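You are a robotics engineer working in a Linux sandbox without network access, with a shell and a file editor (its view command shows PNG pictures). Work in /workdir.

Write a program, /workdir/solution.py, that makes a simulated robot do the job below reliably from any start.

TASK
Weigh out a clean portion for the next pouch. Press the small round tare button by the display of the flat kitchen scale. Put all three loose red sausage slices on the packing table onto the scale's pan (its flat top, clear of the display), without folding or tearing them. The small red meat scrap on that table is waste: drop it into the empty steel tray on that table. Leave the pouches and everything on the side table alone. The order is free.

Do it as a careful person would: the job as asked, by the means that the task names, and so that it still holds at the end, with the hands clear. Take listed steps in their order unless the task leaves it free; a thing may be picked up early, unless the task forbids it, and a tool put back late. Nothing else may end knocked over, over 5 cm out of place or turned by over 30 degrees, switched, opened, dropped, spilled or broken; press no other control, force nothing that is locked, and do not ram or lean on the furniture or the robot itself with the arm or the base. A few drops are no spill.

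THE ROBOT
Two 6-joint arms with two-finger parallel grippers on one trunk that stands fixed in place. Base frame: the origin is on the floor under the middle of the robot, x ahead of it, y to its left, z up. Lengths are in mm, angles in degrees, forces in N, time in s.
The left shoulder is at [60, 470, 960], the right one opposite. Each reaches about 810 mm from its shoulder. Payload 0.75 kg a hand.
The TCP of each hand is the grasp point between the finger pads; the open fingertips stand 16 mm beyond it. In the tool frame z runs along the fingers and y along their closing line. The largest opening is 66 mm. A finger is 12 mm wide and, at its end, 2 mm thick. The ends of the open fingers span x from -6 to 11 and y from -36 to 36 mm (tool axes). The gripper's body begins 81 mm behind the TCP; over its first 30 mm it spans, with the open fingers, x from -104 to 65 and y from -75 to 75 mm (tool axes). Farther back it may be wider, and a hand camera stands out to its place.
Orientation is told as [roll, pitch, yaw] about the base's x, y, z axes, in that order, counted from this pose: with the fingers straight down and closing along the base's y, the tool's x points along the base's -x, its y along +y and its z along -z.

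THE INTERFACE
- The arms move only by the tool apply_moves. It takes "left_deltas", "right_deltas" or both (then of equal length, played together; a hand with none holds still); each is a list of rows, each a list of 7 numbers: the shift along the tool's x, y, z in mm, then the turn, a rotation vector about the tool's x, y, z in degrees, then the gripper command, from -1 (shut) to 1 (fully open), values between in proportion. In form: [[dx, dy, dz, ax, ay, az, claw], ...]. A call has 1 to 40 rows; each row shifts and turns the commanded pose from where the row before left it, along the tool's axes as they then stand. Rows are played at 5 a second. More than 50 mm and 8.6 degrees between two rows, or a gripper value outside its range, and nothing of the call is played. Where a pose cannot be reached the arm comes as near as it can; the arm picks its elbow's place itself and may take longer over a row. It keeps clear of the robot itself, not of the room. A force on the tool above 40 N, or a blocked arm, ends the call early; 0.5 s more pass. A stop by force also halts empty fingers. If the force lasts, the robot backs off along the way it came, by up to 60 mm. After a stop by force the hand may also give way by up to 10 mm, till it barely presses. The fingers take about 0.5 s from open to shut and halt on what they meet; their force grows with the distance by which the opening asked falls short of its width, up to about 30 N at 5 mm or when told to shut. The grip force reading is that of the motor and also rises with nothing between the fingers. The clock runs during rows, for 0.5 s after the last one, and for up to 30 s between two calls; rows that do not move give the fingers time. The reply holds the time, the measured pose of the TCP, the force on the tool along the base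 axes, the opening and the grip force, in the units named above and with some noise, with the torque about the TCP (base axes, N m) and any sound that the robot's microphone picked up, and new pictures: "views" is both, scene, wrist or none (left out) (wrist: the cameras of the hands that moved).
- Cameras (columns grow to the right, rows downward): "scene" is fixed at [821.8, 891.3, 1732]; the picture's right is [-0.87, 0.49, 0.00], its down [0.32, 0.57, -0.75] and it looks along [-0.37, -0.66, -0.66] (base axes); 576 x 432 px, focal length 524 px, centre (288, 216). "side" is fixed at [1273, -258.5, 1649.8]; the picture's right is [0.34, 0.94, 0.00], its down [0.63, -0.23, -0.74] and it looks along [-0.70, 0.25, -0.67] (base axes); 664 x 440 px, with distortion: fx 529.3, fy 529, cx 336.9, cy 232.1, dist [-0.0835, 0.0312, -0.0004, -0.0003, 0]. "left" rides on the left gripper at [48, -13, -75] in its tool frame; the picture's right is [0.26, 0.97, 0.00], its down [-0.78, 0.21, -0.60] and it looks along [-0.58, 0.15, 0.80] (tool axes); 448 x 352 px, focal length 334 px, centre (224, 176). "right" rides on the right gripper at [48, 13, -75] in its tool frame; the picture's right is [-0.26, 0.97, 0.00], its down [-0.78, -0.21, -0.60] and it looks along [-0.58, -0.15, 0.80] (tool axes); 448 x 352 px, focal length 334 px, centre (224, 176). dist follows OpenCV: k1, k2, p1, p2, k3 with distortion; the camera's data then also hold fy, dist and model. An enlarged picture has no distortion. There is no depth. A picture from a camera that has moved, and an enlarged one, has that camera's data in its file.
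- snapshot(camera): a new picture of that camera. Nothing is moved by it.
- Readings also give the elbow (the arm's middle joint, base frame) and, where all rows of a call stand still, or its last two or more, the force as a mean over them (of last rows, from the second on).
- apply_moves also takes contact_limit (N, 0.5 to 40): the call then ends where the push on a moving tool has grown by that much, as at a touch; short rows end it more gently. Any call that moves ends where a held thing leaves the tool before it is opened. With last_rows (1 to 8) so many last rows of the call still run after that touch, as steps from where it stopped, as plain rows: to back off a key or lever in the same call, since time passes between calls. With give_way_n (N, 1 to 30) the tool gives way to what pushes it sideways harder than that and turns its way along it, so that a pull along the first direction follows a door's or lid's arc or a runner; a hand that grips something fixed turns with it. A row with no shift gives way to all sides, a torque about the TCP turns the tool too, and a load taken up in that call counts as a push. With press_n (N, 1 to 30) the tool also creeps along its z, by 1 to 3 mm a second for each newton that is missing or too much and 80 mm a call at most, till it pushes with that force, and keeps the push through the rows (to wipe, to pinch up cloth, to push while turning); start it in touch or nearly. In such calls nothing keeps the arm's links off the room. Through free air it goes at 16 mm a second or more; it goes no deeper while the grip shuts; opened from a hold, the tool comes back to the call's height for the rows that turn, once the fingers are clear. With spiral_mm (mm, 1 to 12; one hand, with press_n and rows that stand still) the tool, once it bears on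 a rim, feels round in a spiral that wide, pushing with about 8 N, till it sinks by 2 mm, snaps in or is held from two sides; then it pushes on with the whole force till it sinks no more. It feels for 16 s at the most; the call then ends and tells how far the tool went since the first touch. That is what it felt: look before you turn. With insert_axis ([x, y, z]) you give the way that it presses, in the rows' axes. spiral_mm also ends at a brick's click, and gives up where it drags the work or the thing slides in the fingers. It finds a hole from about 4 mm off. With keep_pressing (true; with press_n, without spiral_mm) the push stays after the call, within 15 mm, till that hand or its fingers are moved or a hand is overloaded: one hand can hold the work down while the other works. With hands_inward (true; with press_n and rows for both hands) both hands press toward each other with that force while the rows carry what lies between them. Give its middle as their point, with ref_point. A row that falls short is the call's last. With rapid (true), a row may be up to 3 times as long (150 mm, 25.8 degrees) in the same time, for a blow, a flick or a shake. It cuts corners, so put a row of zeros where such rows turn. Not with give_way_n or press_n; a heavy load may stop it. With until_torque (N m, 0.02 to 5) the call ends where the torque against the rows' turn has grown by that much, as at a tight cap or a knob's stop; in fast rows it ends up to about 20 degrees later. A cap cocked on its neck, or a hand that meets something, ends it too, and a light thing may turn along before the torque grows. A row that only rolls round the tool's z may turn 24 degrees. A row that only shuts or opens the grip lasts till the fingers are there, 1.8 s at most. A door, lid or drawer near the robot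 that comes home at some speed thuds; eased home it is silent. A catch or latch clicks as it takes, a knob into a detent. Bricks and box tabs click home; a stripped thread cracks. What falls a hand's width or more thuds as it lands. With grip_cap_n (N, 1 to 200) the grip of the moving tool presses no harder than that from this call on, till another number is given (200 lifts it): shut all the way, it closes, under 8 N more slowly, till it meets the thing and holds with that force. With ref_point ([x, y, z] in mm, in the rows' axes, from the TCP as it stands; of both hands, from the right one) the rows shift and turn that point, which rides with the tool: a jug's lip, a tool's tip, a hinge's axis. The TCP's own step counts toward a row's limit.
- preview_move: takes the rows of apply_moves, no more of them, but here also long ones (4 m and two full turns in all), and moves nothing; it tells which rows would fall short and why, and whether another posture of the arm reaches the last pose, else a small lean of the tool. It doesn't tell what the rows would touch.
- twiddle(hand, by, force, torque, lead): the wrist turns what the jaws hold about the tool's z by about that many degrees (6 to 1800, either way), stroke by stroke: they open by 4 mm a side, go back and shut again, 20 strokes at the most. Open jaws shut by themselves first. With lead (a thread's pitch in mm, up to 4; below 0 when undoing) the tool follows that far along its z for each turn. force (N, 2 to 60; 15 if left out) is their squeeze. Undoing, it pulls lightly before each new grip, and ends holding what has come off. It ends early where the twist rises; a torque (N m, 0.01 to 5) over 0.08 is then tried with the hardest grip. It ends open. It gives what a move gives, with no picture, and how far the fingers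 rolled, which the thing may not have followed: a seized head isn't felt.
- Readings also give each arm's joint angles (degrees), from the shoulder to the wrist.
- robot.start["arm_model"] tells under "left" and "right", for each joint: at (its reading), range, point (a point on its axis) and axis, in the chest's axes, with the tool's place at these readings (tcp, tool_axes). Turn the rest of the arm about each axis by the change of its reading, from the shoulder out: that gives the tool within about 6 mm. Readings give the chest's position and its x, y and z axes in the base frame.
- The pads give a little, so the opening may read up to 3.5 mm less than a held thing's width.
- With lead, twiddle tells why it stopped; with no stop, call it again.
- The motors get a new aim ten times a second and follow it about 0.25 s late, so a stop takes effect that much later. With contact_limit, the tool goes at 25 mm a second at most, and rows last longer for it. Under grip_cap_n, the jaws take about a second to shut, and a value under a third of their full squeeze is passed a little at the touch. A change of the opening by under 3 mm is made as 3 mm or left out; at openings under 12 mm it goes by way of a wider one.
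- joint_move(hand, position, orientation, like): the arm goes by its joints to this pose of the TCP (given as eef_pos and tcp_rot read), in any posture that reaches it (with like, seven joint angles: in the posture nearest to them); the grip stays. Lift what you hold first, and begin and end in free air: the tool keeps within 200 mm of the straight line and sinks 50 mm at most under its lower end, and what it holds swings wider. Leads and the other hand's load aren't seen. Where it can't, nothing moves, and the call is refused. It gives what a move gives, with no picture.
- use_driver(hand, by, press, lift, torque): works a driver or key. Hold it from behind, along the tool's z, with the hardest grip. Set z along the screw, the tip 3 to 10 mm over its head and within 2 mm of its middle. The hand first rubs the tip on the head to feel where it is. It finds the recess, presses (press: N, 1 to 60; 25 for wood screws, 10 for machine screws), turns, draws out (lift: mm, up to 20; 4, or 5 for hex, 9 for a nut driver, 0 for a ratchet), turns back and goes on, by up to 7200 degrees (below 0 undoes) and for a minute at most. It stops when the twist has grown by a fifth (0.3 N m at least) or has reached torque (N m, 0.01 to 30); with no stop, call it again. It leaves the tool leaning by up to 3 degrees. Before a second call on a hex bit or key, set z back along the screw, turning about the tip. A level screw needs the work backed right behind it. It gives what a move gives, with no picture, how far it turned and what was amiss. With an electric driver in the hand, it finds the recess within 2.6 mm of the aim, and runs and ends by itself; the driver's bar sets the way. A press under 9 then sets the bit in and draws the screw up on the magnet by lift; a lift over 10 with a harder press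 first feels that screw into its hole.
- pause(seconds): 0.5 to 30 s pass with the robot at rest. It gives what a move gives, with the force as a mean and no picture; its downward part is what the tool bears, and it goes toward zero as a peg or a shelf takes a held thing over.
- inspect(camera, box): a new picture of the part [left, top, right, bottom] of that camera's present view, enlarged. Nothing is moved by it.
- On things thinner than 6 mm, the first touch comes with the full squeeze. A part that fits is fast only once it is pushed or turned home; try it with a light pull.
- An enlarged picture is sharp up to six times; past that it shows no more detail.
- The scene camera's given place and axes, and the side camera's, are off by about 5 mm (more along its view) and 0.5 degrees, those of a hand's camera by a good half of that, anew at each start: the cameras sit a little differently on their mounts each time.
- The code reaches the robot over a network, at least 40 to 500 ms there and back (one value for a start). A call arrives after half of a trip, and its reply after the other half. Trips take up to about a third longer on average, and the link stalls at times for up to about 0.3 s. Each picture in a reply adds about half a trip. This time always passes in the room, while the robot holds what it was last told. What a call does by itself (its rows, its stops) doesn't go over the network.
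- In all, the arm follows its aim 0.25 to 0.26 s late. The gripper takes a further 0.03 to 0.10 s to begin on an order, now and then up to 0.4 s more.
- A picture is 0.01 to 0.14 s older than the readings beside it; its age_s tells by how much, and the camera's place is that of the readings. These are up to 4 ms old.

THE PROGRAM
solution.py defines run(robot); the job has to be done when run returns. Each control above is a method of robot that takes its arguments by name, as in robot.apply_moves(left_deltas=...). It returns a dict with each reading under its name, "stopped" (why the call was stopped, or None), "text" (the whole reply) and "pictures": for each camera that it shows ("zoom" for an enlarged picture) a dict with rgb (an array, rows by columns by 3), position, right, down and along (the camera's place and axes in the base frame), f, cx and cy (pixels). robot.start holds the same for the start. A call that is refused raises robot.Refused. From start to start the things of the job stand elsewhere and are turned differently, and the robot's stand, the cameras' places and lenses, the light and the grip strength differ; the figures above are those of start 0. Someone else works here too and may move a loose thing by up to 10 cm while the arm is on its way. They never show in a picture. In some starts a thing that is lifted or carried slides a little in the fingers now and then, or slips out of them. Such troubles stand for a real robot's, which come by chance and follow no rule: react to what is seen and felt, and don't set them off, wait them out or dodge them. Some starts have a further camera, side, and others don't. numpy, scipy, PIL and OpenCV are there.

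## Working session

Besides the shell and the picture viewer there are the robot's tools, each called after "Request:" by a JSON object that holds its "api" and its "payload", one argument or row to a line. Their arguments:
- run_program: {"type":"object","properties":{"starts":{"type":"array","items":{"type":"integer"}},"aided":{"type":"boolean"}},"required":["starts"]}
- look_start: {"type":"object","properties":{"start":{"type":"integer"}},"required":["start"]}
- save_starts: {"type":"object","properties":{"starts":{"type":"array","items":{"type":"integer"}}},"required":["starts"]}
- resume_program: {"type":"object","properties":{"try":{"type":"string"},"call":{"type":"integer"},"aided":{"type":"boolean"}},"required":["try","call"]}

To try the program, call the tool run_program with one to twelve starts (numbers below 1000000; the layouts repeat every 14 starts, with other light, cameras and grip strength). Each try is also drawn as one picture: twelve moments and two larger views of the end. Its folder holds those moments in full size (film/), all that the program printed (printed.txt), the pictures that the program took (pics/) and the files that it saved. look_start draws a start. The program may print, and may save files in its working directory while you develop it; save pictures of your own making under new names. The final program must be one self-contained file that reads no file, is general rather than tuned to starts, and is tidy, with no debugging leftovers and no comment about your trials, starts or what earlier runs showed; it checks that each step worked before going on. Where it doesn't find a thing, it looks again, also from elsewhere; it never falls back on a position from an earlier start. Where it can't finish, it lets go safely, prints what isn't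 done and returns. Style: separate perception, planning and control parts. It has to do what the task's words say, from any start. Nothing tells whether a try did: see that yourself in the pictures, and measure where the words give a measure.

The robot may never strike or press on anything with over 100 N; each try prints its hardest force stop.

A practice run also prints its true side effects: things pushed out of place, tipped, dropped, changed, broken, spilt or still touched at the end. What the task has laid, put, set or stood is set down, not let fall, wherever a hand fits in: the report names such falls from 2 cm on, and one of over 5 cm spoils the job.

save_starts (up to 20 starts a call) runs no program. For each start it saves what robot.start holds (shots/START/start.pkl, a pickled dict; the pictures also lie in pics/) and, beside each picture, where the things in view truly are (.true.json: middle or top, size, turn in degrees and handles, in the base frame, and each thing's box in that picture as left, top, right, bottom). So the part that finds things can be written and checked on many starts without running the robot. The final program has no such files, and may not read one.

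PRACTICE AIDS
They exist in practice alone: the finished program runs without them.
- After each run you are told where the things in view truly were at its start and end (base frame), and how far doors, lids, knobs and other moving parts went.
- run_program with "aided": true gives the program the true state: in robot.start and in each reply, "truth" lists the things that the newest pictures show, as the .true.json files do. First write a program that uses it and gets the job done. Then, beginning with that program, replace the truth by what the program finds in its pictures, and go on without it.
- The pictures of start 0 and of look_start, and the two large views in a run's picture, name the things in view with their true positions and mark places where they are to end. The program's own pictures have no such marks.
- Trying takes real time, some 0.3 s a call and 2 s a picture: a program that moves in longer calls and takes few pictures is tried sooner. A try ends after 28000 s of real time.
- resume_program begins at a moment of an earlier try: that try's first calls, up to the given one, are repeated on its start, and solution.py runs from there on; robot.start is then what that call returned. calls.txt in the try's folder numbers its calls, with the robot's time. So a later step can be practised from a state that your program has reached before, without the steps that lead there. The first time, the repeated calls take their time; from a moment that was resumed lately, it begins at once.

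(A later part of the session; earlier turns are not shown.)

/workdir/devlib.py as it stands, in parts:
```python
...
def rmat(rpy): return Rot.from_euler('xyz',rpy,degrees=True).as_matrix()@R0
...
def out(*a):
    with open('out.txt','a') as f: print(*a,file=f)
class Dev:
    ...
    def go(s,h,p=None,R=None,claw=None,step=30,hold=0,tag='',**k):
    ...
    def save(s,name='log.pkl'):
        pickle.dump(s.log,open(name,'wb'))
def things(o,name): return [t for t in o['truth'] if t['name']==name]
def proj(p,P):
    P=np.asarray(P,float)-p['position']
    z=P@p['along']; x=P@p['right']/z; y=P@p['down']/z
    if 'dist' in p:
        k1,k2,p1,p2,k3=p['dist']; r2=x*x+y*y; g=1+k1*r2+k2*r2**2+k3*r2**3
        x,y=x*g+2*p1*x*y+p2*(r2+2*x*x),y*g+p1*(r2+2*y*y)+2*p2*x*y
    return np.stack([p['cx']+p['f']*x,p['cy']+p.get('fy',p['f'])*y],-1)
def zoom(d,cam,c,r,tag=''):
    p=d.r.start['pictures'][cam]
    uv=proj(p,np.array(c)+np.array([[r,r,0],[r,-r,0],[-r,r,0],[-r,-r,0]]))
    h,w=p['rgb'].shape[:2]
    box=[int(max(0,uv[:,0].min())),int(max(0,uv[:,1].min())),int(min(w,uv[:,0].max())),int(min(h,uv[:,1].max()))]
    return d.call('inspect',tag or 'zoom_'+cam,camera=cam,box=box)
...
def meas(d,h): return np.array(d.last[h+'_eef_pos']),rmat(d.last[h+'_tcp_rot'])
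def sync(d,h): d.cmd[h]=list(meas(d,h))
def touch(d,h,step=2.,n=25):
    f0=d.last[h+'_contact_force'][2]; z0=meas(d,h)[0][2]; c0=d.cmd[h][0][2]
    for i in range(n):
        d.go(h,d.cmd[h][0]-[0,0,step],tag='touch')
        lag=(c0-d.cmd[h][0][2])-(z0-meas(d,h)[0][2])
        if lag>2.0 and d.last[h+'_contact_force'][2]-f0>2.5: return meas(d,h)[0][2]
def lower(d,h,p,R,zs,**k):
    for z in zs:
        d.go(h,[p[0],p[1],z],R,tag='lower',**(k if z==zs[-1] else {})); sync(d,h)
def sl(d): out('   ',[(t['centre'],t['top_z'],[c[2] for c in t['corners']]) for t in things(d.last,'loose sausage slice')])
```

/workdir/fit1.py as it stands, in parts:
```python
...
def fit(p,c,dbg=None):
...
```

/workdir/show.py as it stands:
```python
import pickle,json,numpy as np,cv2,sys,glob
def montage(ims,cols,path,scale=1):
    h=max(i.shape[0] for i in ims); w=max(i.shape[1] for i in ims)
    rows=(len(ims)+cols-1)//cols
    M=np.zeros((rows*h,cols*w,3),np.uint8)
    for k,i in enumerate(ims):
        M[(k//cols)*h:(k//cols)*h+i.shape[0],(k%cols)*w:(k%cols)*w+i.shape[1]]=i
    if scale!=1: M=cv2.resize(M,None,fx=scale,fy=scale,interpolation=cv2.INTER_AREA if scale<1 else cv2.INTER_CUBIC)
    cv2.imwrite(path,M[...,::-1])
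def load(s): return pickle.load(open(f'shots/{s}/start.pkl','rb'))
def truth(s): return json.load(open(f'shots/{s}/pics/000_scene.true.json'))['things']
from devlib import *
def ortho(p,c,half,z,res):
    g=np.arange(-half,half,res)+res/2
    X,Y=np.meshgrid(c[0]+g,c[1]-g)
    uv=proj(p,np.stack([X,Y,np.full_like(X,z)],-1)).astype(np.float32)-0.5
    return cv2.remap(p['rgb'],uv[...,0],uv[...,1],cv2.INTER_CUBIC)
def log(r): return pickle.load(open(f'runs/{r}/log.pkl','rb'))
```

View /workdir/v/a.png

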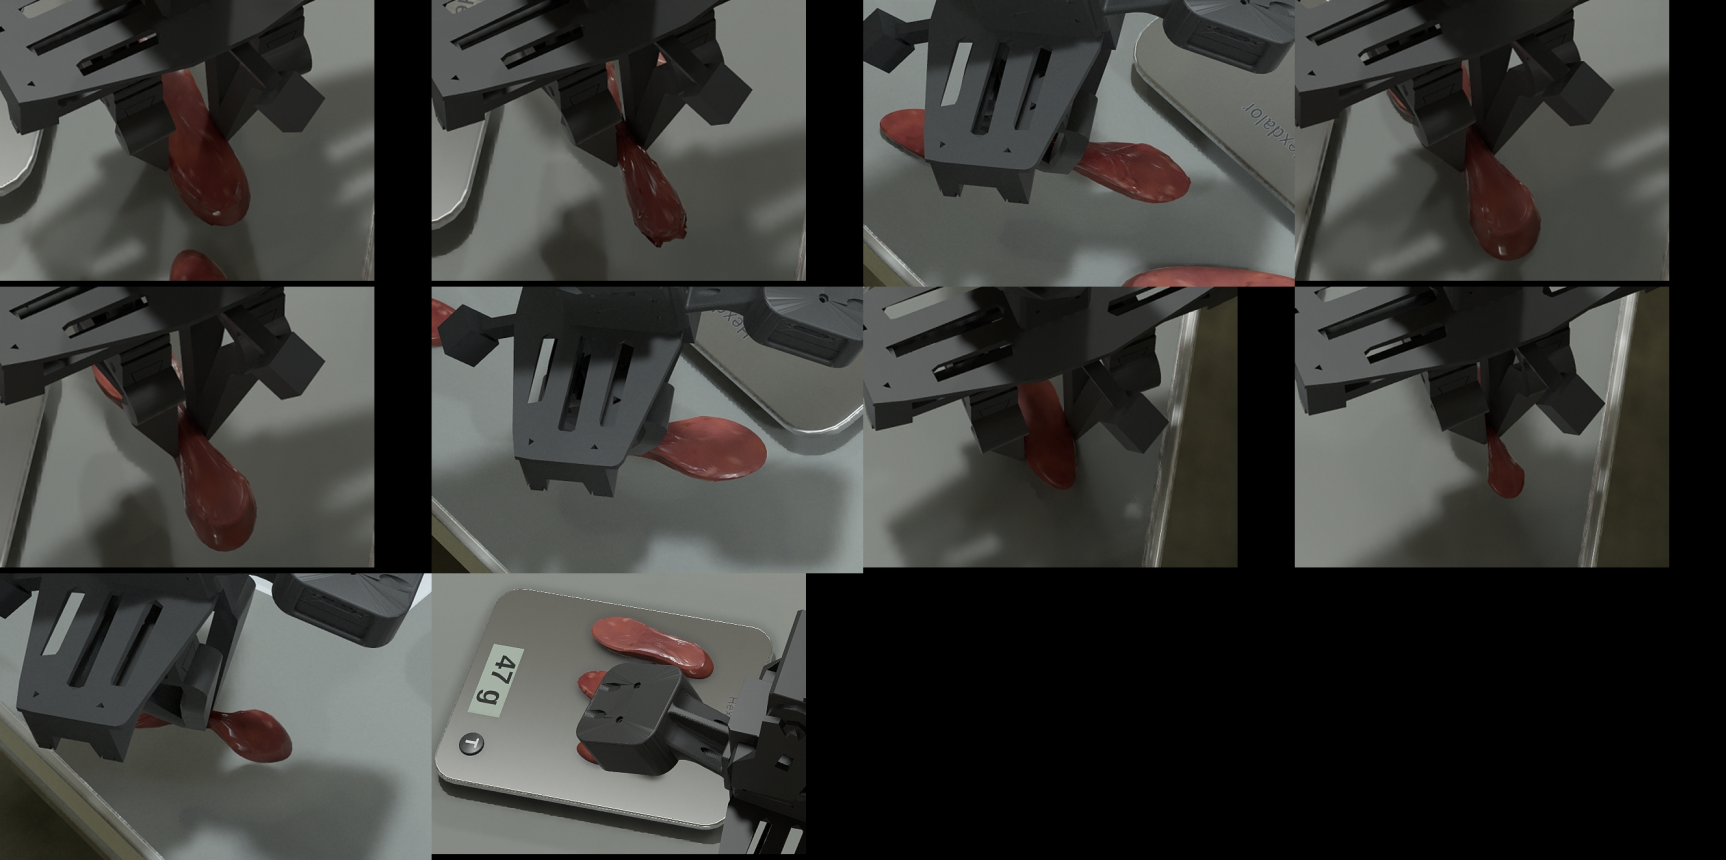

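View /workdir/v/b.png

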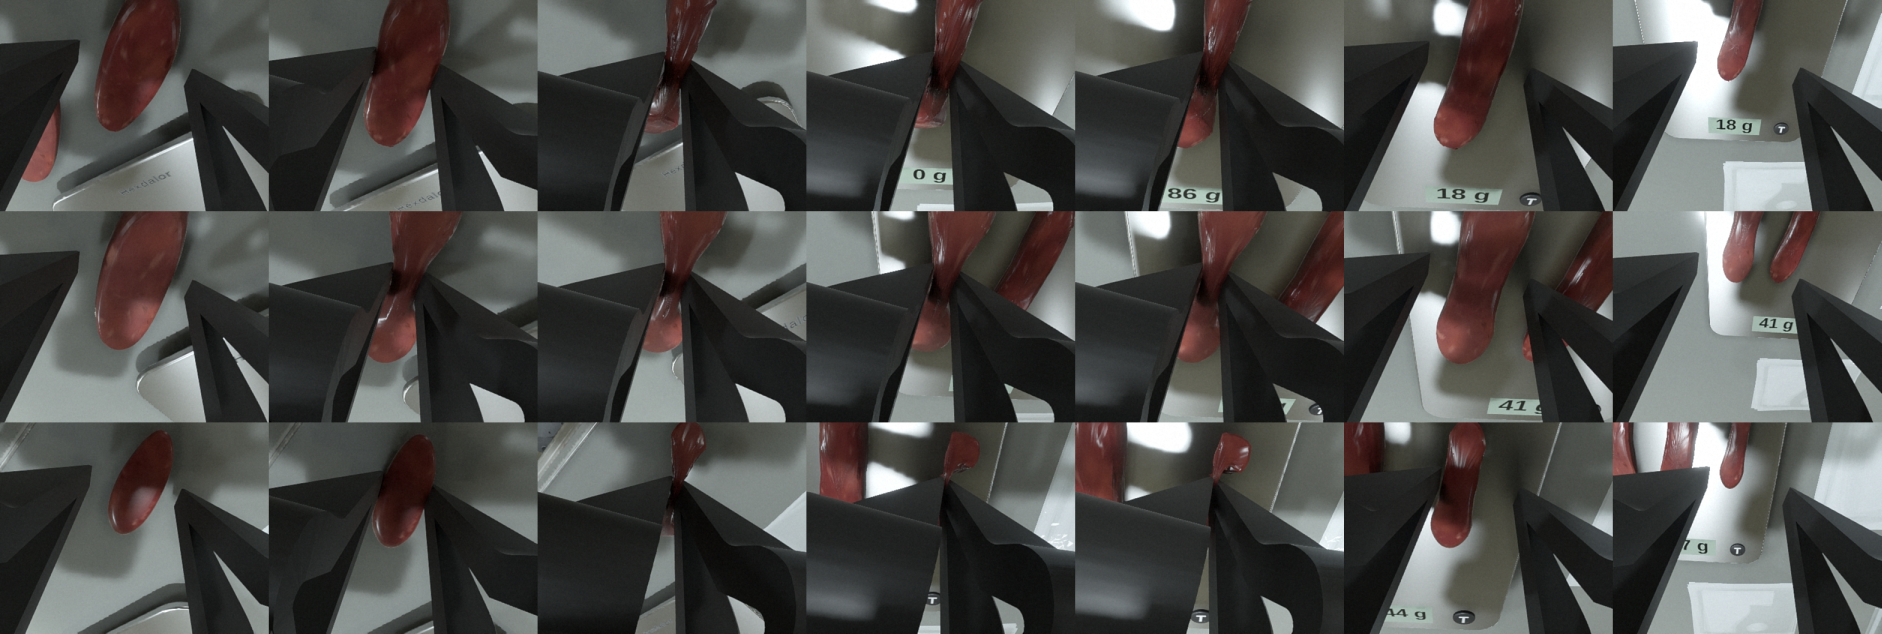

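```bash
cd /workdir; cat > exp5.py <<'E'
def run(robot):
    d=Dev(robot); h='left'
    cl=lambda w:w/33-1
    E=Rot.from_rotvec(np.radians([-1.8,.7,2])).as_matrix()
    for i,(c,yaw,w,ws) in enumerate((([389,270],-52,50,(34,31,28,25)),([388,190],-52,52,(37,34,31,28)),([360,340],-58,40,(23,20,17,14)))):
        R=E.T@rmat([0,0,yaw]); p=np.array(c)-[2,-1]
        d.go(h,[*p,980],R,claw=cl(w),tag='over')
        lower(d,h,p,R,[930,905,885,876],views='wrist')
        for g in ws:
            z=touch(d,h); out('touch',z)
            d.go(h,[*d.cmd[h][0][:2],z+9],hold=2,tag='ease')
            d.go(h,claw=cl(g+6),tag='near')
            d.go(h,claw=cl(g),hold=2,views='wrist',tag='shut'); sl(d)
            d.go(h,[*p,z+45],step=6,hold=10,views='wrist',tag='lift'); sl(d)
            zoom(d,'side',[*c,875],50)
            d.go(h,[*p,z+10],step=8,tag='re'); sync(d,h); lower(d,h,p,R,[z+5,z+2])
            d.go(h,claw=cl(w),hold=1,tag='open')
            d.go(h,[*p,z+45],tag='up'); d.go(h,[*p,z+10],views='wrist',tag='re'); sync(d,h); sl(d)
        d.go(h,[*p,980],tag='up')
    d.save()
E
cat devlib.py exp5.py > solution.py
```

```text
(no output)
```

Request:
{"api": "run_program", "payload": {
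  "starts": [3],
  "aided": true
}}

```text
start 3: the program ran to its end; ended at 273 s after 231 calls; force stops 0; side effects: none; picture: runs/007_start3/film.png
truly, at the start (base frame, mm): kitchen scale tare button middle [631.0, 285.0, 869.0], slid to -0.0 (shut 0.0, open 2.0); loose sausage slice middle [388.0, 190.0, 855.0]; kitchen scale pan top [527.0, 230.0, 868.0], turned 90.0 degrees; loose sausage slice middle [389.0, 270.0, 854.0]; loose sausage slice middle [360.0, 340.0, 853.0]; sausage scrap middle [468.0, -301.0, 852.0], turned -178.0 degrees; steel tray middle [628.0, -223.0, 870.0], turned 94.0 degrees; slice of the part-filled pouch middle [400.0, -111.0, 861.0]; slice of the part-filled pouch middle [407.0, -104.0, 854.0]; slice of the part-filled pouch middle [426.0, -96.0, 862.0]; part-filled pouch middle [418.0, -68.0, 861.0]; slice of the part-filled pouch middle [428.0, -78.0, 854.0]; slice of the part-filled pouch middle [445.0, -75.0, 862.0]; slice of the part-filled pouch middle [451.0, -54.0, 854.0]; slice of the part-filled pouch middle [462.0, -51.0, 861.0]; sealed sausage pack middle [595.0, 795.0, 894.0], turned 4.0 degrees
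truly, at the end (base frame, mm): kitchen scale tare button middle [631.0, 285.0, 869.0], slid to -0.0 (shut 0.0, open 2.0); loose sausage slice middle [391.0, 187.0, 855.0]; kitchen scale pan top [527.0, 230.0, 868.0], turned 90.0 degrees; loose sausage slice middle [394.0, 262.0, 854.0]; loose sausage slice middle [366.0, 331.0, 853.0]; sausage scrap middle [468.0, -301.0, 852.0], turned -178.0 degrees; steel tray middle [628.0, -223.0, 870.0], turned 94.0 degrees; top pouch of the fan middle [494.0, 452.0, 852.0]; lower pouch of the fan middle [497.0, 449.0, 850.0]; lower pouch of the fan middle [511.0, 435.0, 852.0]; lower pouch of the fan middle [512.0, 434.0, 851.0]; lower pouch of the fan middle [508.0, 443.0, 851.0]; slice of the part-filled pouch middle [400.0, -111.0, 861.0]; kitchen scale middle [545.0, 230.0, 859.0], turned 90.0 degrees; slice of the part-filled pouch middle [407.0, -104.0, 854.0]; slice of the part-filled pouch middle [426.0, -96.0, 862.0]
truly, parts that move: kitchen scale tare button slides from 0 (shut) to 2 (open) mm: -0 at the start, -0 to -0 on the way, -0 at the end
```

```bash
cd /workdir; python3 -c "
from show import *
L=log('007_start3')
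n=0
for t,k,o in L:
    if t in('ease','shut','lift','open'):
        i=[1,0,2][n//16]; n+=1
        S=sorted(things(o,'loose sausage slice'),key=lambda t:t['centre'][1])[i]
        print(t,o['left_eef_pos'],o['left_contact_force'][2],'w',o['left_gripper_width'],o['left_grip_force'],[int(v) for v in S['centre']],S['top_z'],[int(c[2]) for c in S['corners']],o['stopped'] or '')
ims=[o['pictures']['zoom']['rgb'] for t,k,o in L if 'zoom' in o.get('pictures',{})]
montage(ims,4,'v/a.png',.6)
ims=[o['pictures']['left']['rgb'][:260,100:380] for t,k,o in L[1:] if 'left' in o.get('pictures',{})]
montage(ims,13,'v/b.png',.52)
"
```

```text
ease [384.6, 274.5, 866.2] -3.6 w 49.9 0.1 [389, 270, 854] 858.0 [855, 852, 851, 855] 
shut [384.7, 274.4, 866.4] -1.9 w 34.1 0.1 [389, 269, 854] 858.0 [855, 852, 851, 855] 
lift [383.9, 274.8, 894.3] -7.4 w 34.1 0.2 [388, 269, 854] 858.0 [855, 852, 851, 855] 
open [386.3, 270.9, 866.2] 2.9 w 49.9 0.1 [387, 268, 854] 858.0 [855, 852, 852, 856] 
ease [383.3, 272.9, 866.2] -4.0 w 50.2 0.0 [387, 268, 854] 858.0 [855, 852, 852, 855] 
shut [383.0, 273.7, 866.9] -2.4 w 31.2 0.1 [387, 268, 854] 858.0 [855, 852, 851, 855] 
lift [382.5, 274.1, 894.2] -8.6 w 31.2 0.3 [386, 269, 875] 901.0 [855, 895, 896, 856] 
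open [386.7, 271.1, 867.3] 4.5 w 50.2 0.1 [392, 265, 854] 858.0 [855, 852, 852, 855] 
ease [384.2, 272.9, 866.2] -3.5 w 50.2 0.0 [392, 265, 854] 858.0 [855, 852, 852, 855] 
shut [384.8, 273.2, 867.3] -0.3 w 28.1 0.1 [392, 265, 854] 858.0 [855, 852, 852, 855] 
lift [383.3, 274.3, 894.5] -7.8 w 28.1 0.4 [389, 267, 875] 899.0 [856, 894, 894, 855] 
open [385.8, 271.2, 866.4] 2.7 w 50.2 0.0 [394, 264, 854] 858.0 [855, 852, 852, 855] 
ease [384.4, 271.4, 866.2] -2.8 w 50.2 0.0 [394, 264, 854] 858.0 [855, 852, 852, 855] 
shut [384.4, 271.3, 866.3] -0.3 w 24.7 0.0 [393, 262, 854] 858.0 [855, 851, 851, 855] 
lift [383.2, 272.4, 893.9] -9.4 w 24.7 0.3 [390, 264, 876] 889.0 [863, 882, 883, 861] 
open [386.1, 271.6, 866.4] 1.8 w 49.9 0.0 [394, 262, 854] 858.0 [855, 852, 851, 855] 
ease [382.6, 192.7, 866.0] -2.3 w 52.8 0.2 [388, 190, 855] 859.0 [856, 852, 851, 858] 
shut [382.6, 192.8, 867.2] -2.1 w 36.7 0.0 [388, 190, 855] 859.0 [856, 850, 851, 858] 
lift [382.2, 193.4, 892.1] -7.6 w 36.7 0.1 [388, 190, 855] 859.0 [856, 852, 851, 858] 
open [385.7, 192.4, 866.6] 1.7 w 51.8 0.0 [388, 190, 855] 859.0 [856, 852, 851, 858] 
ease [384.6, 193.2, 866.0] -1.5 w 51.8 0.1 [388, 190, 855] 859.0 [856, 852, 851, 858] 
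shut [384.5, 193.2, 866.1] -3.1 w 33.8 0.0 [388, 190, 855] 859.0 [856, 852, 851, 858] 
lift [383.3, 195.0, 891.9] -7.5 w 33.8 0.1 [388, 190, 855] 859.0 [856, 852, 851, 858] 
open [385.7, 190.9, 865.8] 8.7 w 51.8 0.1 [387, 189, 854] 859.0 [856, 852, 851, 858] 
ease [383.4, 192.8, 866.1] -2.4 w 51.8 0.0 [387, 190, 855] 859.0 [856, 852, 851, 858] 
shut [383.2, 192.8, 866.7] -1.1 w 31.0 0.4 [387, 189, 855] 859.0 [856, 852, 851, 858] 
lift [382.5, 193.6, 891.1] -7.6 w 31.0 0.1 [386, 190, 874] 892.0 [855, 886, 887, 856] 
open [385.5, 191.2, 866.9] 6.2 w 52.1 0.1 [389, 187, 855] 859.0 [856, 852, 851, 858] 
ease [385.1, 192.3, 865.9] -1.8 w 52.1 0.1 [389, 187, 855] 859.0 [856, 852, 851, 858] 
shut [385.2, 192.8, 865.8] 1.8 w 28.1 0.5 [390, 188, 855] 859.0 [856, 852, 851, 858] 
lift [383.7, 194.5, 892.0] -7.9 w 28.1 0.2 [388, 190, 878] 886.0 [870, 880, 878, 871] 
open [384.8, 190.8, 867.6] 4.4 w 52.1 0.0 [391, 187, 855] 859.0 [856, 850, 851, 858] 
ease [354.2, 342.5, 866.3] -5.6 w 40.1 0.0 [360, 340, 853] 856.0 [852, 855, 855, 851] 
shut [354.3, 342.0, 866.7] -3.7 w 23.0 0.0 [357, 337, 853] 856.0 [851, 854, 855, 851] 
lift [353.8, 342.9, 898.5] -8.7 w 23.0 0.1 [356, 337, 853] 856.0 [851, 854, 855, 851] 
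open [357.8, 340.6, 867.4] 4.6 w 40.3 0.0 [356, 336, 853] 856.0 [852, 855, 855, 851] 
ease [354.1, 342.1, 866.2] -5.0 w 40.3 0.1 [356, 336, 853] 856.0 [852, 855, 855, 851] 
shut [354.0, 341.7, 866.6] 0.3 w 20.2 0.4 [357, 336, 853] 856.0 [852, 855, 855, 851] 
lift [352.5, 343.0, 898.1] -8.8 w 20.2 0.1 [356, 337, 883] 888.0 [877, 888, 888, 876] 
open [358.8, 341.9, 867.6] 4.6 w 40.3 0.0 [362, 336, 853] 856.0 [852, 855, 855, 851] 
ease [356.2, 342.9, 866.6] -4.3 w 40.3 0.1 [362, 336, 853] 856.0 [852, 855, 855, 851] 
shut [355.6, 342.4, 866.8] -0.3 w 17.3 0.5 [361, 335, 853] 856.0 [852, 855, 855, 851] 
lift [355.5, 342.6, 898.3] -7.2 w 17.3 0.1 [360, 335, 882] 888.0 [875, 888, 888, 874] 
open [357.4, 340.1, 866.5] 5.3 w 40.3 0.1 [363, 333, 853] 856.0 [852, 855, 855, 851] 
ease [353.8, 341.1, 866.1] -3.2 w 40.3 0.1 [364, 333, 853] 856.0 [851, 855, 855, 851] 
shut [353.6, 341.0, 867.4] -1.3 w 13.9 0.3 [361, 330, 853] 857.0 [852, 857, 857, 851] 
lift [353.8, 343.1, 898.2] -8.6 w 13.9 0.1 [360, 332, 881] 889.0 [872, 888, 888, 872] 
open [358.4, 341.5, 866.8] 5.1 w 39.8 0.1 [366, 331, 853] 856.0 [852, 855, 855, 851] 
```

View /workdir/v/a.png

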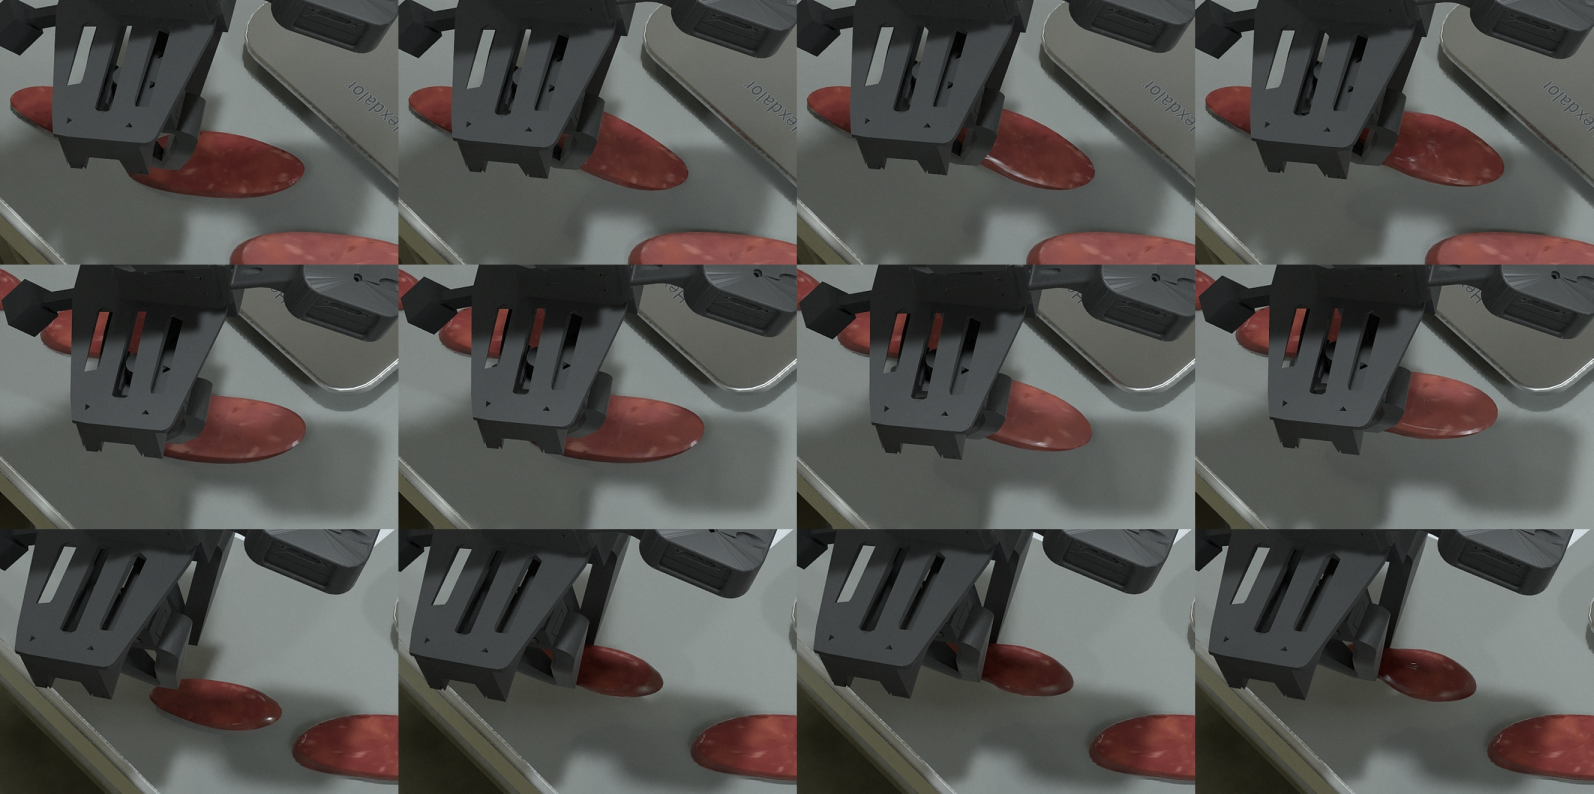

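View /workdir/v/b.png

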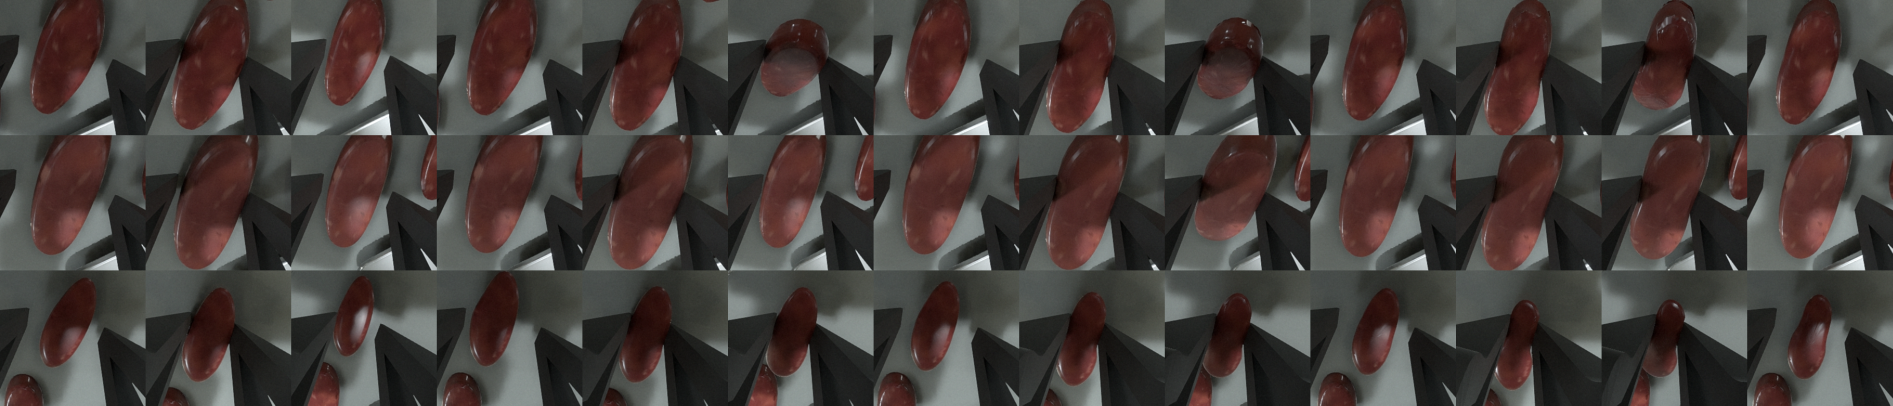

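```bash
cd /workdir; cat > exp6.py <<'E'
def tilt_truth(d,h,p,R,pc=None):
    Ra=R@Rot.from_rotvec([np.radians(10),0,0]).as_matrix(); res=[]
    for claw,q in((1,p),(-1,p if pc is None else pc)):
        d.go(h,[*q,950],Ra,claw=claw,hold=2,tag='over')
        lower(d,h,q,Ra,[915,900,890 if claw>0 else 886])
        z=touch(d,h,2.5); pos,Rm=meas(d,h); res.append((pos,Rm))
        d.go(h,[*q,950],tag='up')
    d.log.append(('truth_'+h,res,{}))
def run(robot):
    d=Dev(robot)
    c=np.array(things(robot.start,'kitchen scale pan')[0]['top']); c0=(c-[527,230,868])[:2]
    h='left'; R=rmat([0,0,-52])
    p=np.array([420,330])+c0
    d.go(h,[*p,1080],R,tag='over'); lower(d,h,p,R,[1040]); lower(d,h,p,R,[1010],views='wrist'); d.log.append(('scaleview',None,d.last))
    p=np.array([389,270])+c0; q=p+[-25,32]
    d.go(h,[*q,1080],R,tag='over'); lower(d,h,q,R,[1040])
    for z,pp in((1010,q),(960,p+[-12,15]),(925,p),(895,p)): lower(d,h,pp,R,[z],views='wrist'); d.log.append(('desc_left',None,d.last))
    d.go(h,[*p,960],tag='up')
    tilt_truth(d,h,np.array([380,115])+c0,R)
    d.go(h,[350,500,1100],tag='away')
    h='right'; s=things(robot.start,'sausage scrap')[0]; p=np.array(s['centre'][:2])
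    az=np.degrees(np.arctan2(p[1]+470,p[0]-60)); yaw=az+(s['yaw']-az+90)%180-90; R=rmat([0,0,yaw]); back=R[:2,0]
    d.go(h,[*(p+40*back),1080],R,tag='over'); lower(d,h,p+40*back,R,[1040])
    for z,b in((1010,40),(960,20),(925,0),(895,0)): lower(d,h,p+b*back,R,[z],views='wrist'); d.log.append(('desc_right',None,d.last))
    d.go(h,[*p,960],tag='up')
    tilt_truth(d,h,p,R,p+R[:2,1]*22*np.sign(R[1,1]))
    d.save()
E
cat devlib.py exp6.py > solution.py
```

```text
(no output)
```

Request:
{"api": "run_program", "payload": {
  "starts": [0,3,4,9,11,13],
  "aided": true
}}

```text
start 0: the program ran to its end; ended at 91 s after 77 calls; force stops 0; side effects: none; picture: runs/008_start0/film.png
truly, at the start (base frame, mm): kitchen scale tare button middle [631.0, 285.0, 869.0], slid to -0.0 (shut 0.0, open 2.0); loose sausage slice middle [388.0, 190.0, 855.0]; kitchen scale pan top [527.0, 230.0, 868.0], turned 90.0 degrees; loose sausage slice middle [389.0, 270.0, 854.0]; loose sausage slice middle [360.0, 340.0, 853.0]; sausage scrap middle [492.0, -213.0, 852.0], turned -76.0 degrees; steel tray middle [586.0, -343.0, 870.0], turned 6.0 degrees; slice of the part-filled pouch middle [400.0, -111.0, 861.0]; slice of the part-filled pouch middle [407.0, -104.0, 854.0]; part-filled pouch middle [418.0, -68.0, 861.0]; slice of the part-filled pouch middle [426.0, -96.0, 862.0]; slice of the part-filled pouch middle [428.0, -78.0, 854.0]; slice of the part-filled pouch middle [445.0, -75.0, 862.0]; slice of the part-filled pouch middle [451.0, -55.0, 854.0]; slice of the part-filled pouch middle [462.0, -51.0, 861.0]; sealed sausage pack middle [595.0, 795.0, 894.0], turned 4.0 degrees
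truly, at the end (base frame, mm): kitchen scale tare button middle [631.0, 285.0, 869.0], slid to -0.0 (shut 0.0, open 2.0); loose sausage slice middle [388.0, 190.0, 855.0]; kitchen scale pan top [527.0, 230.0, 868.0], turned 90.0 degrees; loose sausage slice middle [389.0, 270.0, 854.0]; loose sausage slice middle [360.0, 340.0, 853.0]; sausage scrap middle [492.0, -213.0, 852.0], turned -76.0 degrees; steel tray middle [586.0, -343.0, 870.0], turned 6.0 degrees; slice of the part-filled pouch middle [426.0, -96.0, 862.0]; slice of the part-filled pouch middle [400.0, -111.0, 861.0]; slice of the part-filled pouch middle [445.0, -75.0, 862.0]; slice of the part-filled pouch middle [462.0, -51.0, 861.0]; part-filled pouch middle [418.0, -68.0, 861.0]; top pouch of the fan middle [494.0, 452.0, 852.0]; lower pouch of the fan middle [497.0, 449.0, 850.0]; lower pouch of the fan middle [508.0, 443.0, 851.0]; lower pouch of the fan middle [511.0, 435.0, 852.0]
truly, parts that move: kitchen scale tare button slides from 0 (shut) to 2 (open) mm: -0 at the start, -0 to -0 on the way, -0 at the end

start 3: the program ran to its end; ended at 74 s after 75 calls; force stops 0; side effects: none; picture: runs/008_start3/film.png
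truly, at the start (base frame, mm): kitchen scale tare button middle [631.0, 285.0, 869.0], slid to -0.0 (shut 0.0, open 2.0); loose sausage slice middle [388.0, 190.0, 855.0]; kitchen scale pan top [527.0, 230.0, 868.0], turned 90.0 degrees; loose sausage slice middle [389.0, 270.0, 854.0]; loose sausage slice middle [360.0, 340.0, 853.0]; sausage scrap middle [468.0, -301.0, 852.0], turned -178.0 degrees; steel tray middle [628.0, -223.0, 870.0], turned 94.0 degrees; slice of the part-filled pouch middle [400.0, -111.0, 861.0]; slice of the part-filled pouch middle [407.0, -104.0, 854.0]; slice of the part-filled pouch middle [426.0, -96.0, 862.0]; part-filled pouch middle [418.0, -68.0, 861.0]; slice of the part-filled pouch middle [428.0, -78.0, 854.0]; slice of the part-filled pouch middle [445.0, -75.0, 862.0]; slice of the part-filled pouch middle [451.0, -54.0, 854.0]; slice of the part-filled pouch middle [462.0, -51.0, 861.0]; sealed sausage pack middle [595.0, 795.0, 894.0], turned 4.0 degrees
truly, at the end (base frame, mm): kitchen scale tare button middle [631.0, 285.0, 869.0], slid to -0.0 (shut 0.0, open 2.0); loose sausage slice middle [388.0, 190.0, 855.0]; kitchen scale pan top [527.0, 230.0, 868.0], turned 90.0 degrees; loose sausage slice middle [389.0, 270.0, 854.0]; loose sausage slice middle [360.0, 340.0, 853.0]; sausage scrap middle [468.0, -301.0, 852.0], turned -178.0 degrees; steel tray middle [628.0, -223.0, 870.0], turned 94.0 degrees; slice of the part-filled pouch middle [400.0, -111.0, 861.0]; slice of the part-filled pouch middle [426.0, -96.0, 862.0]; slice of the part-filled pouch middle [407.0, -104.0, 854.0]; slice of the part-filled pouch middle [445.0, -75.0, 862.0]; slice of the part-filled pouch middle [428.0, -78.0, 854.0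]; part-filled pouch middle [418.0, -68.0, 861.0]; slice of the part-filled pouch middle [462.0, -51.0, 861.0]; top pouch of the fan middle [494.0, 452.0, 852.0]; lower pouch of the fan middle [497.0, 449.0, 850.0]
truly, parts that move: kitchen scale tare button slides from 0 (shut) to 2 (open) mm: -0 at the start, -0 to -0 on the way, -0 at the end

start 4: the program ran to its end; ended at 84 s after 72 calls; force stops 0; side effects: none; picture: runs/008_start4/film.png
truly, at the start (base frame, mm): kitchen scale tare button middle [631.0, 335.0, 869.0], slid to -0.0 (shut 0.0, open 2.0); loose sausage slice middle [388.0, 240.0, 855.0]; kitchen scale pan top [527.0, 280.0, 868.0], turned 90.0 degrees; loose sausage slice middle [389.0, 320.0, 854.0]; loose sausage slice middle [360.0, 390.0, 853.0]; sausage scrap middle [374.0, -228.0, 852.0], turned -38.0 degrees; steel tray middle [578.0, -247.0, 870.0], turned 10.0 degrees; slice of the part-filled pouch middle [400.0, -61.0, 861.0]; slice of the part-filled pouch middle [407.0, -54.0, 854.0]; slice of the part-filled pouch middle [426.0, -46.0, 862.0]; part-filled pouch middle [418.0, -18.0, 861.0]; slice of the part-filled pouch middle [428.0, -28.0, 854.0]; slice of the part-filled pouch middle [445.0, -25.0, 862.0]; slice of the part-filled pouch middle [462.0, -1.0, 861.0]; top pouch of the fan middle [494.0, 502.0, 852.0]; lower pouch of the fan middle [497.0, 499.0, 850.0]
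truly, at the end (base frame, mm): kitchen scale tare button middle [631.0, 335.0, 869.0], slid to -0.0 (shut 0.0, open 2.0); loose sausage slice middle [388.0, 240.0, 855.0]; kitchen scale pan top [527.0, 280.0, 868.0], turned 90.0 degrees; loose sausage slice middle [389.0, 320.0, 854.0]; loose sausage slice middle [360.0, 390.0, 853.0]; sausage scrap middle [374.0, -228.0, 852.0], turned -38.0 degrees; steel tray middle [578.0, -247.0, 870.0], turned 10.0 degrees; slice of the part-filled pouch middle [400.0, -61.0, 861.0]; slice of the part-filled pouch middle [426.0, -46.0, 862.0]; slice of the part-filled pouch middle [428.0, -28.0, 854.0]; part-filled pouch middle [418.0, -18.0, 861.0]; slice of the part-filled pouch middle [445.0, -25.0, 862.0]; slice of the part-filled pouch middle [462.0, -1.0, 861.0]; top pouch of the fan middle [494.0, 502.0, 852.0]; lower pouch of the fan middle [497.0, 499.0, 850.0]; lower pouch of the fan middle [508.0, 493.0, 851.0]
truly, parts that move: kitchen scale tare button slides from 0 (shut) to 2 (open) mm: -0 at the start, -0 to -0 on the way, -0 at the end

start 9: the program ran to its end; ended at 73 s after 73 calls; force stops 0; side effects: none; picture: runs/008_start9/film.png
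truly, at the start (base frame, mm): kitchen scale tare button middle [631.0, 335.0, 869.0], slid to -0.0 (shut 0.0, open 2.0); loose sausage slice middle [388.0, 240.0, 855.0]; kitchen scale pan top [527.0, 280.0, 868.0], turned 90.0 degrees; loose sausage slice middle [389.0, 320.0, 854.0]; loose sausage slice middle [360.0, 390.0, 853.0]; sausage scrap middle [378.0, -177.0, 852.0], turned -100.0 degrees; steel tray middle [592.0, -256.0, 870.0], turned 10.0 degrees; slice of the part-filled pouch middle [400.0, -61.0, 861.0]; slice of the part-filled pouch middle [426.0, -46.0, 862.0]; part-filled pouch middle [418.0, -18.0, 861.0]; slice of the part-filled pouch middle [428.0, -28.0, 854.0]; slice of the part-filled pouch middle [445.0, -25.0, 862.0]; slice of the part-filled pouch middle [451.0, -5.0, 854.0]; slice of the part-filled pouch middle [462.0, -1.0, 861.0]; sealed sausage pack middle [595.0, 845.0, 894.0], turned 4.0 degrees; sealed sausage pack middle [598.0, 758.0, 865.0], turned -173.0 degrees
truly, at the end (base frame, mm): kitchen scale tare button middle [631.0, 335.0, 869.0], slid to -0.0 (shut 0.0, open 2.0); loose sausage slice middle [388.0, 240.0, 855.0]; kitchen scale pan top [527.0, 280.0, 868.0], turned 90.0 degrees; loose sausage slice middle [389.0, 320.0, 854.0]; loose sausage slice middle [360.0, 390.0, 853.0]; sausage scrap middle [378.0, -177.0, 852.0], turned -100.0 degrees; steel tray middle [592.0, -256.0, 870.0], turned 10.0 degrees; slice of the part-filled pouch middle [400.0, -61.0, 861.0]; slice of the part-filled pouch middle [426.0, -46.0, 862.0]; slice of the part-filled pouch middle [428.0, -28.0, 854.0]; part-filled pouch middle [418.0, -18.0, 861.0]; slice of the part-filled pouch middle [445.0, -25.0, 862.0]; slice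 of the part-filled pouch middle [451.0, -5.0, 854.0]; slice of the part-filled pouch middle [462.0, -1.0, 861.0]; top pouch of the fan middle [494.0, 502.0, 852.0]; lower pouch of the fan middle [497.0, 499.0, 850.0]
truly, parts that move: kitchen scale tare button slides from 0 (shut) to 2 (open) mm: -0 at the start, -0 to -0 on the way, -0 at the end

start 11: the program ran to its end; ended at 73 s after 70 calls; force stops 0; side effects: none; picture: runs/008_start11/film.png
truly, at the start (base frame, mm): kitchen scale tare button middle [681.0, 285.0, 869.0], slid to -0.0 (shut 0.0, open 2.0); loose sausage slice middle [438.0, 190.0, 855.0]; kitchen scale pan top [577.0, 230.0, 868.0], turned 90.0 degrees; loose sausage slice middle [439.0, 270.0, 854.0]; loose sausage slice middle [410.0, 340.0, 853.0]; sausage scrap middle [367.0, -269.0, 852.0], turned -123.0 degrees; steel tray middle [640.0, -307.0, 870.0], turned -19.0 degrees; slice of the part-filled pouch middle [450.0, -111.0, 861.0]; slice of the part-filled pouch middle [476.0, -96.0, 862.0]; part-filled pouch middle [468.0, -68.0, 861.0]; slice of the part-filled pouch middle [478.0, -78.0, 854.0]; slice of the part-filled pouch middle [495.0, -75.0, 862.0]; sealed sausage pack middle [645.0, 795.0, 894.0], turned 4.0 degrees; sealed sausage pack middle [648.0, 708.0, 865.0], turned -173.0 degrees; slice of the filled pouch middle [440.0, 1006.0, 863.0]; slice of the part-filled pouch middle [501.0, -55.0, 854.0]
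truly, at the end (base frame, mm): kitchen scale tare button middle [681.0, 285.0, 869.0], slid to -0.0 (shut 0.0, open 2.0); loose sausage slice middle [438.0, 190.0, 855.0]; kitchen scale pan top [577.0, 230.0, 868.0], turned 90.0 degrees; loose sausage slice middle [439.0, 270.0, 854.0]; loose sausage slice middle [410.0, 340.0, 853.0]; sausage scrap middle [367.0, -269.0, 852.0], turned -123.0 degrees; steel tray middle [640.0, -307.0, 870.0], turned -19.0 degrees; slice of the part-filled pouch middle [450.0, -111.0, 861.0]; slice of the part-filled pouch middle [476.0, -96.0, 862.0]; part-filled pouch middle [468.0, -68.0, 861.0]; slice of the part-filled pouch middle [495.0, -75.0, 862.0]; slice of the part-filled pouch middle [512.0, -51.0, 861.0]; top pouch of the fan middle [544.0, 452.0, 852.0]; lower pouch of the fan middle [547.0, 449.0, 850.0]; lower pouch of the fan middle [558.0, 443.0, 851.0]; lower pouch of the fan middle [561.0, 435.0, 852.0]
truly, parts that move: kitchen scale tare button slides from 0 (shut) to 2 (open) mm: -0 at the start, -0 to -0 on the way, -0 at the end

start 13: the program ran to its end; ended at 87 s after 75 calls; force stops 0; side effects: none; picture: runs/008_start13/film.png
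truly, at the start (base frame, mm): kitchen scale tare button middle [631.0, 335.0, 869.0], slid to -0.0 (shut 0.0, open 2.0); loose sausage slice middle [388.0, 240.0, 855.0]; kitchen scale pan top [527.0, 280.0, 868.0], turned 90.0 degrees; loose sausage slice middle [389.0, 320.0, 854.0]; loose sausage slice middle [360.0, 390.0, 853.0]; sausage scrap middle [358.0, -261.0, 852.0], turned 44.0 degrees; steel tray middle [613.0, -256.0, 870.0], turned 161.0 degrees; slice of the part-filled pouch middle [400.0, -61.0, 861.0]; slice of the part-filled pouch middle [426.0, -46.0, 862.0]; part-filled pouch middle [418.0, -18.0, 861.0]; slice of the part-filled pouch middle [428.0, -28.0, 854.0]; slice of the part-filled pouch middle [445.0, -25.0, 862.0]; slice of the part-filled pouch middle [462.0, -1.0, 861.0]; sealed sausage pack middle [598.0, 758.0, 865.0], turned -173.0 degrees; sealed sausage pack middle [595.0, 845.0, 894.0], turned 4.0 degrees; top pouch of the fan middle [494.0, 502.0, 852.0]
truly, at the end (base frame, mm): kitchen scale tare button middle [631.0, 335.0, 869.0], slid to -0.0 (shut 0.0, open 2.0); loose sausage slice middle [388.0, 240.0, 855.0]; kitchen scale pan top [527.0, 280.0, 868.0], turned 90.0 degrees; loose sausage slice middle [389.0, 320.0, 854.0]; loose sausage slice middle [360.0, 390.0, 853.0]; sausage scrap middle [358.0, -261.0, 852.0], turned 44.0 degrees; steel tray middle [613.0, -256.0, 870.0], turned 161.0 degrees; slice of the part-filled pouch middle [400.0, -61.0, 861.0]; slice of the part-filled pouch middle [426.0, -46.0, 862.0]; slice of the part-filled pouch middle [428.0, -28.0, 854.0]; part-filled pouch middle [418.0, -18.0, 861.0]; slice of the part-filled pouch middle [445.0, -25.0, 862.0]; slice of the part-filled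 pouch middle [462.0, -1.0, 861.0]; top pouch of the fan middle [494.0, 502.0, 852.0]; lower pouch of the fan middle [497.0, 499.0, 850.0]; lower pouch of the fan middle [508.0, 493.0, 851.0]
truly, parts that move: kitchen scale tare button slides from 0 (shut) to 2 (open) mm: -0 at the start, -0 to -0 on the way, -0 at the end
```

```bash
cd /workdir; cat > an6.py <<'E'
from fit1 import *
np.set_printoptions(suppress=True,precision=1,linewidth=200)
def redblob(p,uv):
    im=cv2.GaussianBlur(p['rgb'].astype(np.float32),(0,0),.8); r=(im[...,0]-im[...,1])/(im[...,0]+im[...,1]+20)
    m=(r-np.median(r)>.12).astype(np.uint8)
    best=None
    for ct in cv2.findContours(m,cv2.RETR_EXTERNAL,cv2.CHAIN_APPROX_NONE)[0]:
        if len(ct)<15: continue
        ct=ct[:,0].astype(float); dd=np.linalg.norm(ct.mean(0)-uv)
        if best is None or dd<best[0]: best=(dd,ct)
    ct=best[1]; return ct[(ct[:,1]>1)]+.5
def plane(p,uv,z):
    r=p['along']+np.outer((uv[:,0]-p['cx'])/p['f'],p['right'])+np.outer((uv[:,1]-p['cy'])/p['f'],p['down'])
    return p['position']+r*((z-p['position'][2])/r[:,2])[:,None]
def turned(o,h,w):
    p=o['pictures'][h]; Q=Rot.from_rotvec(np.radians(w)).as_matrix(); t=np.array(o[h+'_eef_pos']); q=dict(p)
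    for k in('right','down','along'): q[k]=Q@p[k]
    q['position']=t+Q@(p['position']-t); return q
if __name__=='__main__':
 ims=[]
 for s in (0,3,4,9,11,13):
    L=log(f'008_start{s}'); st=L[0][2]
    for h in('left','right'):
        (p1,R1),(p2,R2)=[k for t,k,o in L if t=='truth_'+h][0]
        roll=lambda R:np.degrees(np.arcsin(abs(R[2,1])))
        tr=np.degrees(np.arcsin((p1[2]-p2[2])/33))-roll(R1)
        D=[o for t,k,o in L if t=='desc_'+h]; Rt=rmat(D[-1][h+'_tcp_rot'])
        ims+=[o['pictures'][h]['rgb'] for o in D]
        c=np.array(sorted(things(st,'loose sausage slice'),key=lambda t:t['centre'][1])[1]['centre'] if h=='left' else things(st,'sausage scrap')[0]['centre'])
        C=[redblob(o['pictures'][h],proj(o['pictures'][h],c)) for o in D]
        def cen(o,ct,w,z): 
            P=plane(turned(o,h,[*w,0]),ct,z); e=cv2.fitEllipse((P[:,:2]-c[:2]).astype(np.float32)); return np.array([*e[0],e[1][0],e[1][1]])
        zt=p2[2]-16-1+(c[2]+1-850)
        f=lambda x:np.concatenate([cen(o,ct,x[:2],zt)[:2]-x[2:] for o,ct in zip(D,C)])
        r=least_squares(f,np.zeros(4),diff_step=None,x_scale=1,method='trf',jac=lambda x:np.array([(f(x+.1*e)-f(x-.1*e))/.2 for e in np.eye(4)]).T)
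        msg=f"{s} {h:5s} touch roll {tr:5.1f} zclosed {p2[2]-866:.1f} | parallax {Rt.T@[*r.x[:2],0]} res {abs(r.fun).max():.1f} pos {r.x[2:]} sizes {np.array([cen(o,ct,r.x[:2],zt)[2] for o,ct in zip(D,C)])}"
        if h=='left':
            o=[o for t,k,o in L if t=='scaleview'][0]; x=fit(o['pictures'][h],np.array(things(st,'kitchen scale pan')[0]['top'])+[18,0,0])
            msg+=f" | scale {Rt.T@x[0][3:] if x else None}"
        print(msg)
 montage(ims,8,'v/b.png',.52)
E
python3 an6.py
```

```text
0 left  touch roll   2.4 zclosed -2.0 | parallax [ 2.6  0.2 -0. ] res 0.5 pos [-0.1 -5.9] sizes [33.1 34.2 34.4 34.6] | scale [ 3.1 -0.1  0.7]
0 right touch roll   1.7 zclosed -0.8 | parallax [ 1.6  3.1 -0. ] res 0.5 pos [-0.1 -5. ] sizes [8.5 8.8 8.8 8.8]
3 left  touch roll   1.6 zclosed -1.3 | parallax [ 0.9 -0.8 -0. ] res 0.3 pos [-2.9  2.5] sizes [33.5 34.  34.5 34.8] | scale [ 1.6 -1.  -2.7]
3 right touch roll   0.9 zclosed -0.6 | parallax [ 0.9  0.8 -0. ] res 0.4 pos [ 6.  -0.1] sizes [8.2 8.7 8.8 8.7]
4 left  touch roll  -0.1 zclosed 0.6 | parallax [-0.6 -2.1 -0. ] res 0.3 pos [-0.6  0.8] sizes [32.1 32.6 32.6 32.2] | scale [-0.4 -2.  -0.5]
4 right touch roll   1.8 zclosed -0.6 | parallax [ 3.4 -1.3 -0. ] res 0.5 pos [0.5 0.3] sizes [8.3 8.6 9.  9. ]
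9 left  touch roll   1.4 zclosed -2.1 | parallax [ 0.8 -1.4 -0. ] res 0.3 pos [1.5 1.4] sizes [32.8 33.3 33.1 33.3] | scale [ 2.4 -1.6 -2. ]
9 right touch roll  -0.3 zclosed 1.0 | parallax [ 0.4 -0.5  0. ] res 0.2 pos [ 1.4 -0.4] sizes [8.9 9.  9.5 9.6]
11 left  touch roll  -2.7 zclosed 0.9 | parallax [-4.7 -1.2  0. ] res 1.1 pos [0.9 7.1] sizes [32.6 32.9 33.  32.9] | scale [-2.8 -1.   0.4]
11 right touch roll -83.2 zclosed 27.3 | parallax [-3.8 -0.   0. ] res 0.4 pos [-4.5 -5.5] sizes [3.9 5.8 6.6 6.4]
13 left  touch roll  -1.0 zclosed 0.8 | parallax [-0.5  2.1  0. ] res 0.3 pos [-2.3 -3.8] sizes [32.8 33.6 33.8 33.9] | scale [-0.1  2.   1.3]
13 right touch roll   1.3 zclosed -0.8 | parallax [ 1.4 -0.5 -0. ] res 0.5 pos [2.5 0.5] sizes [7.1 7.6 7.8 8.7]
```

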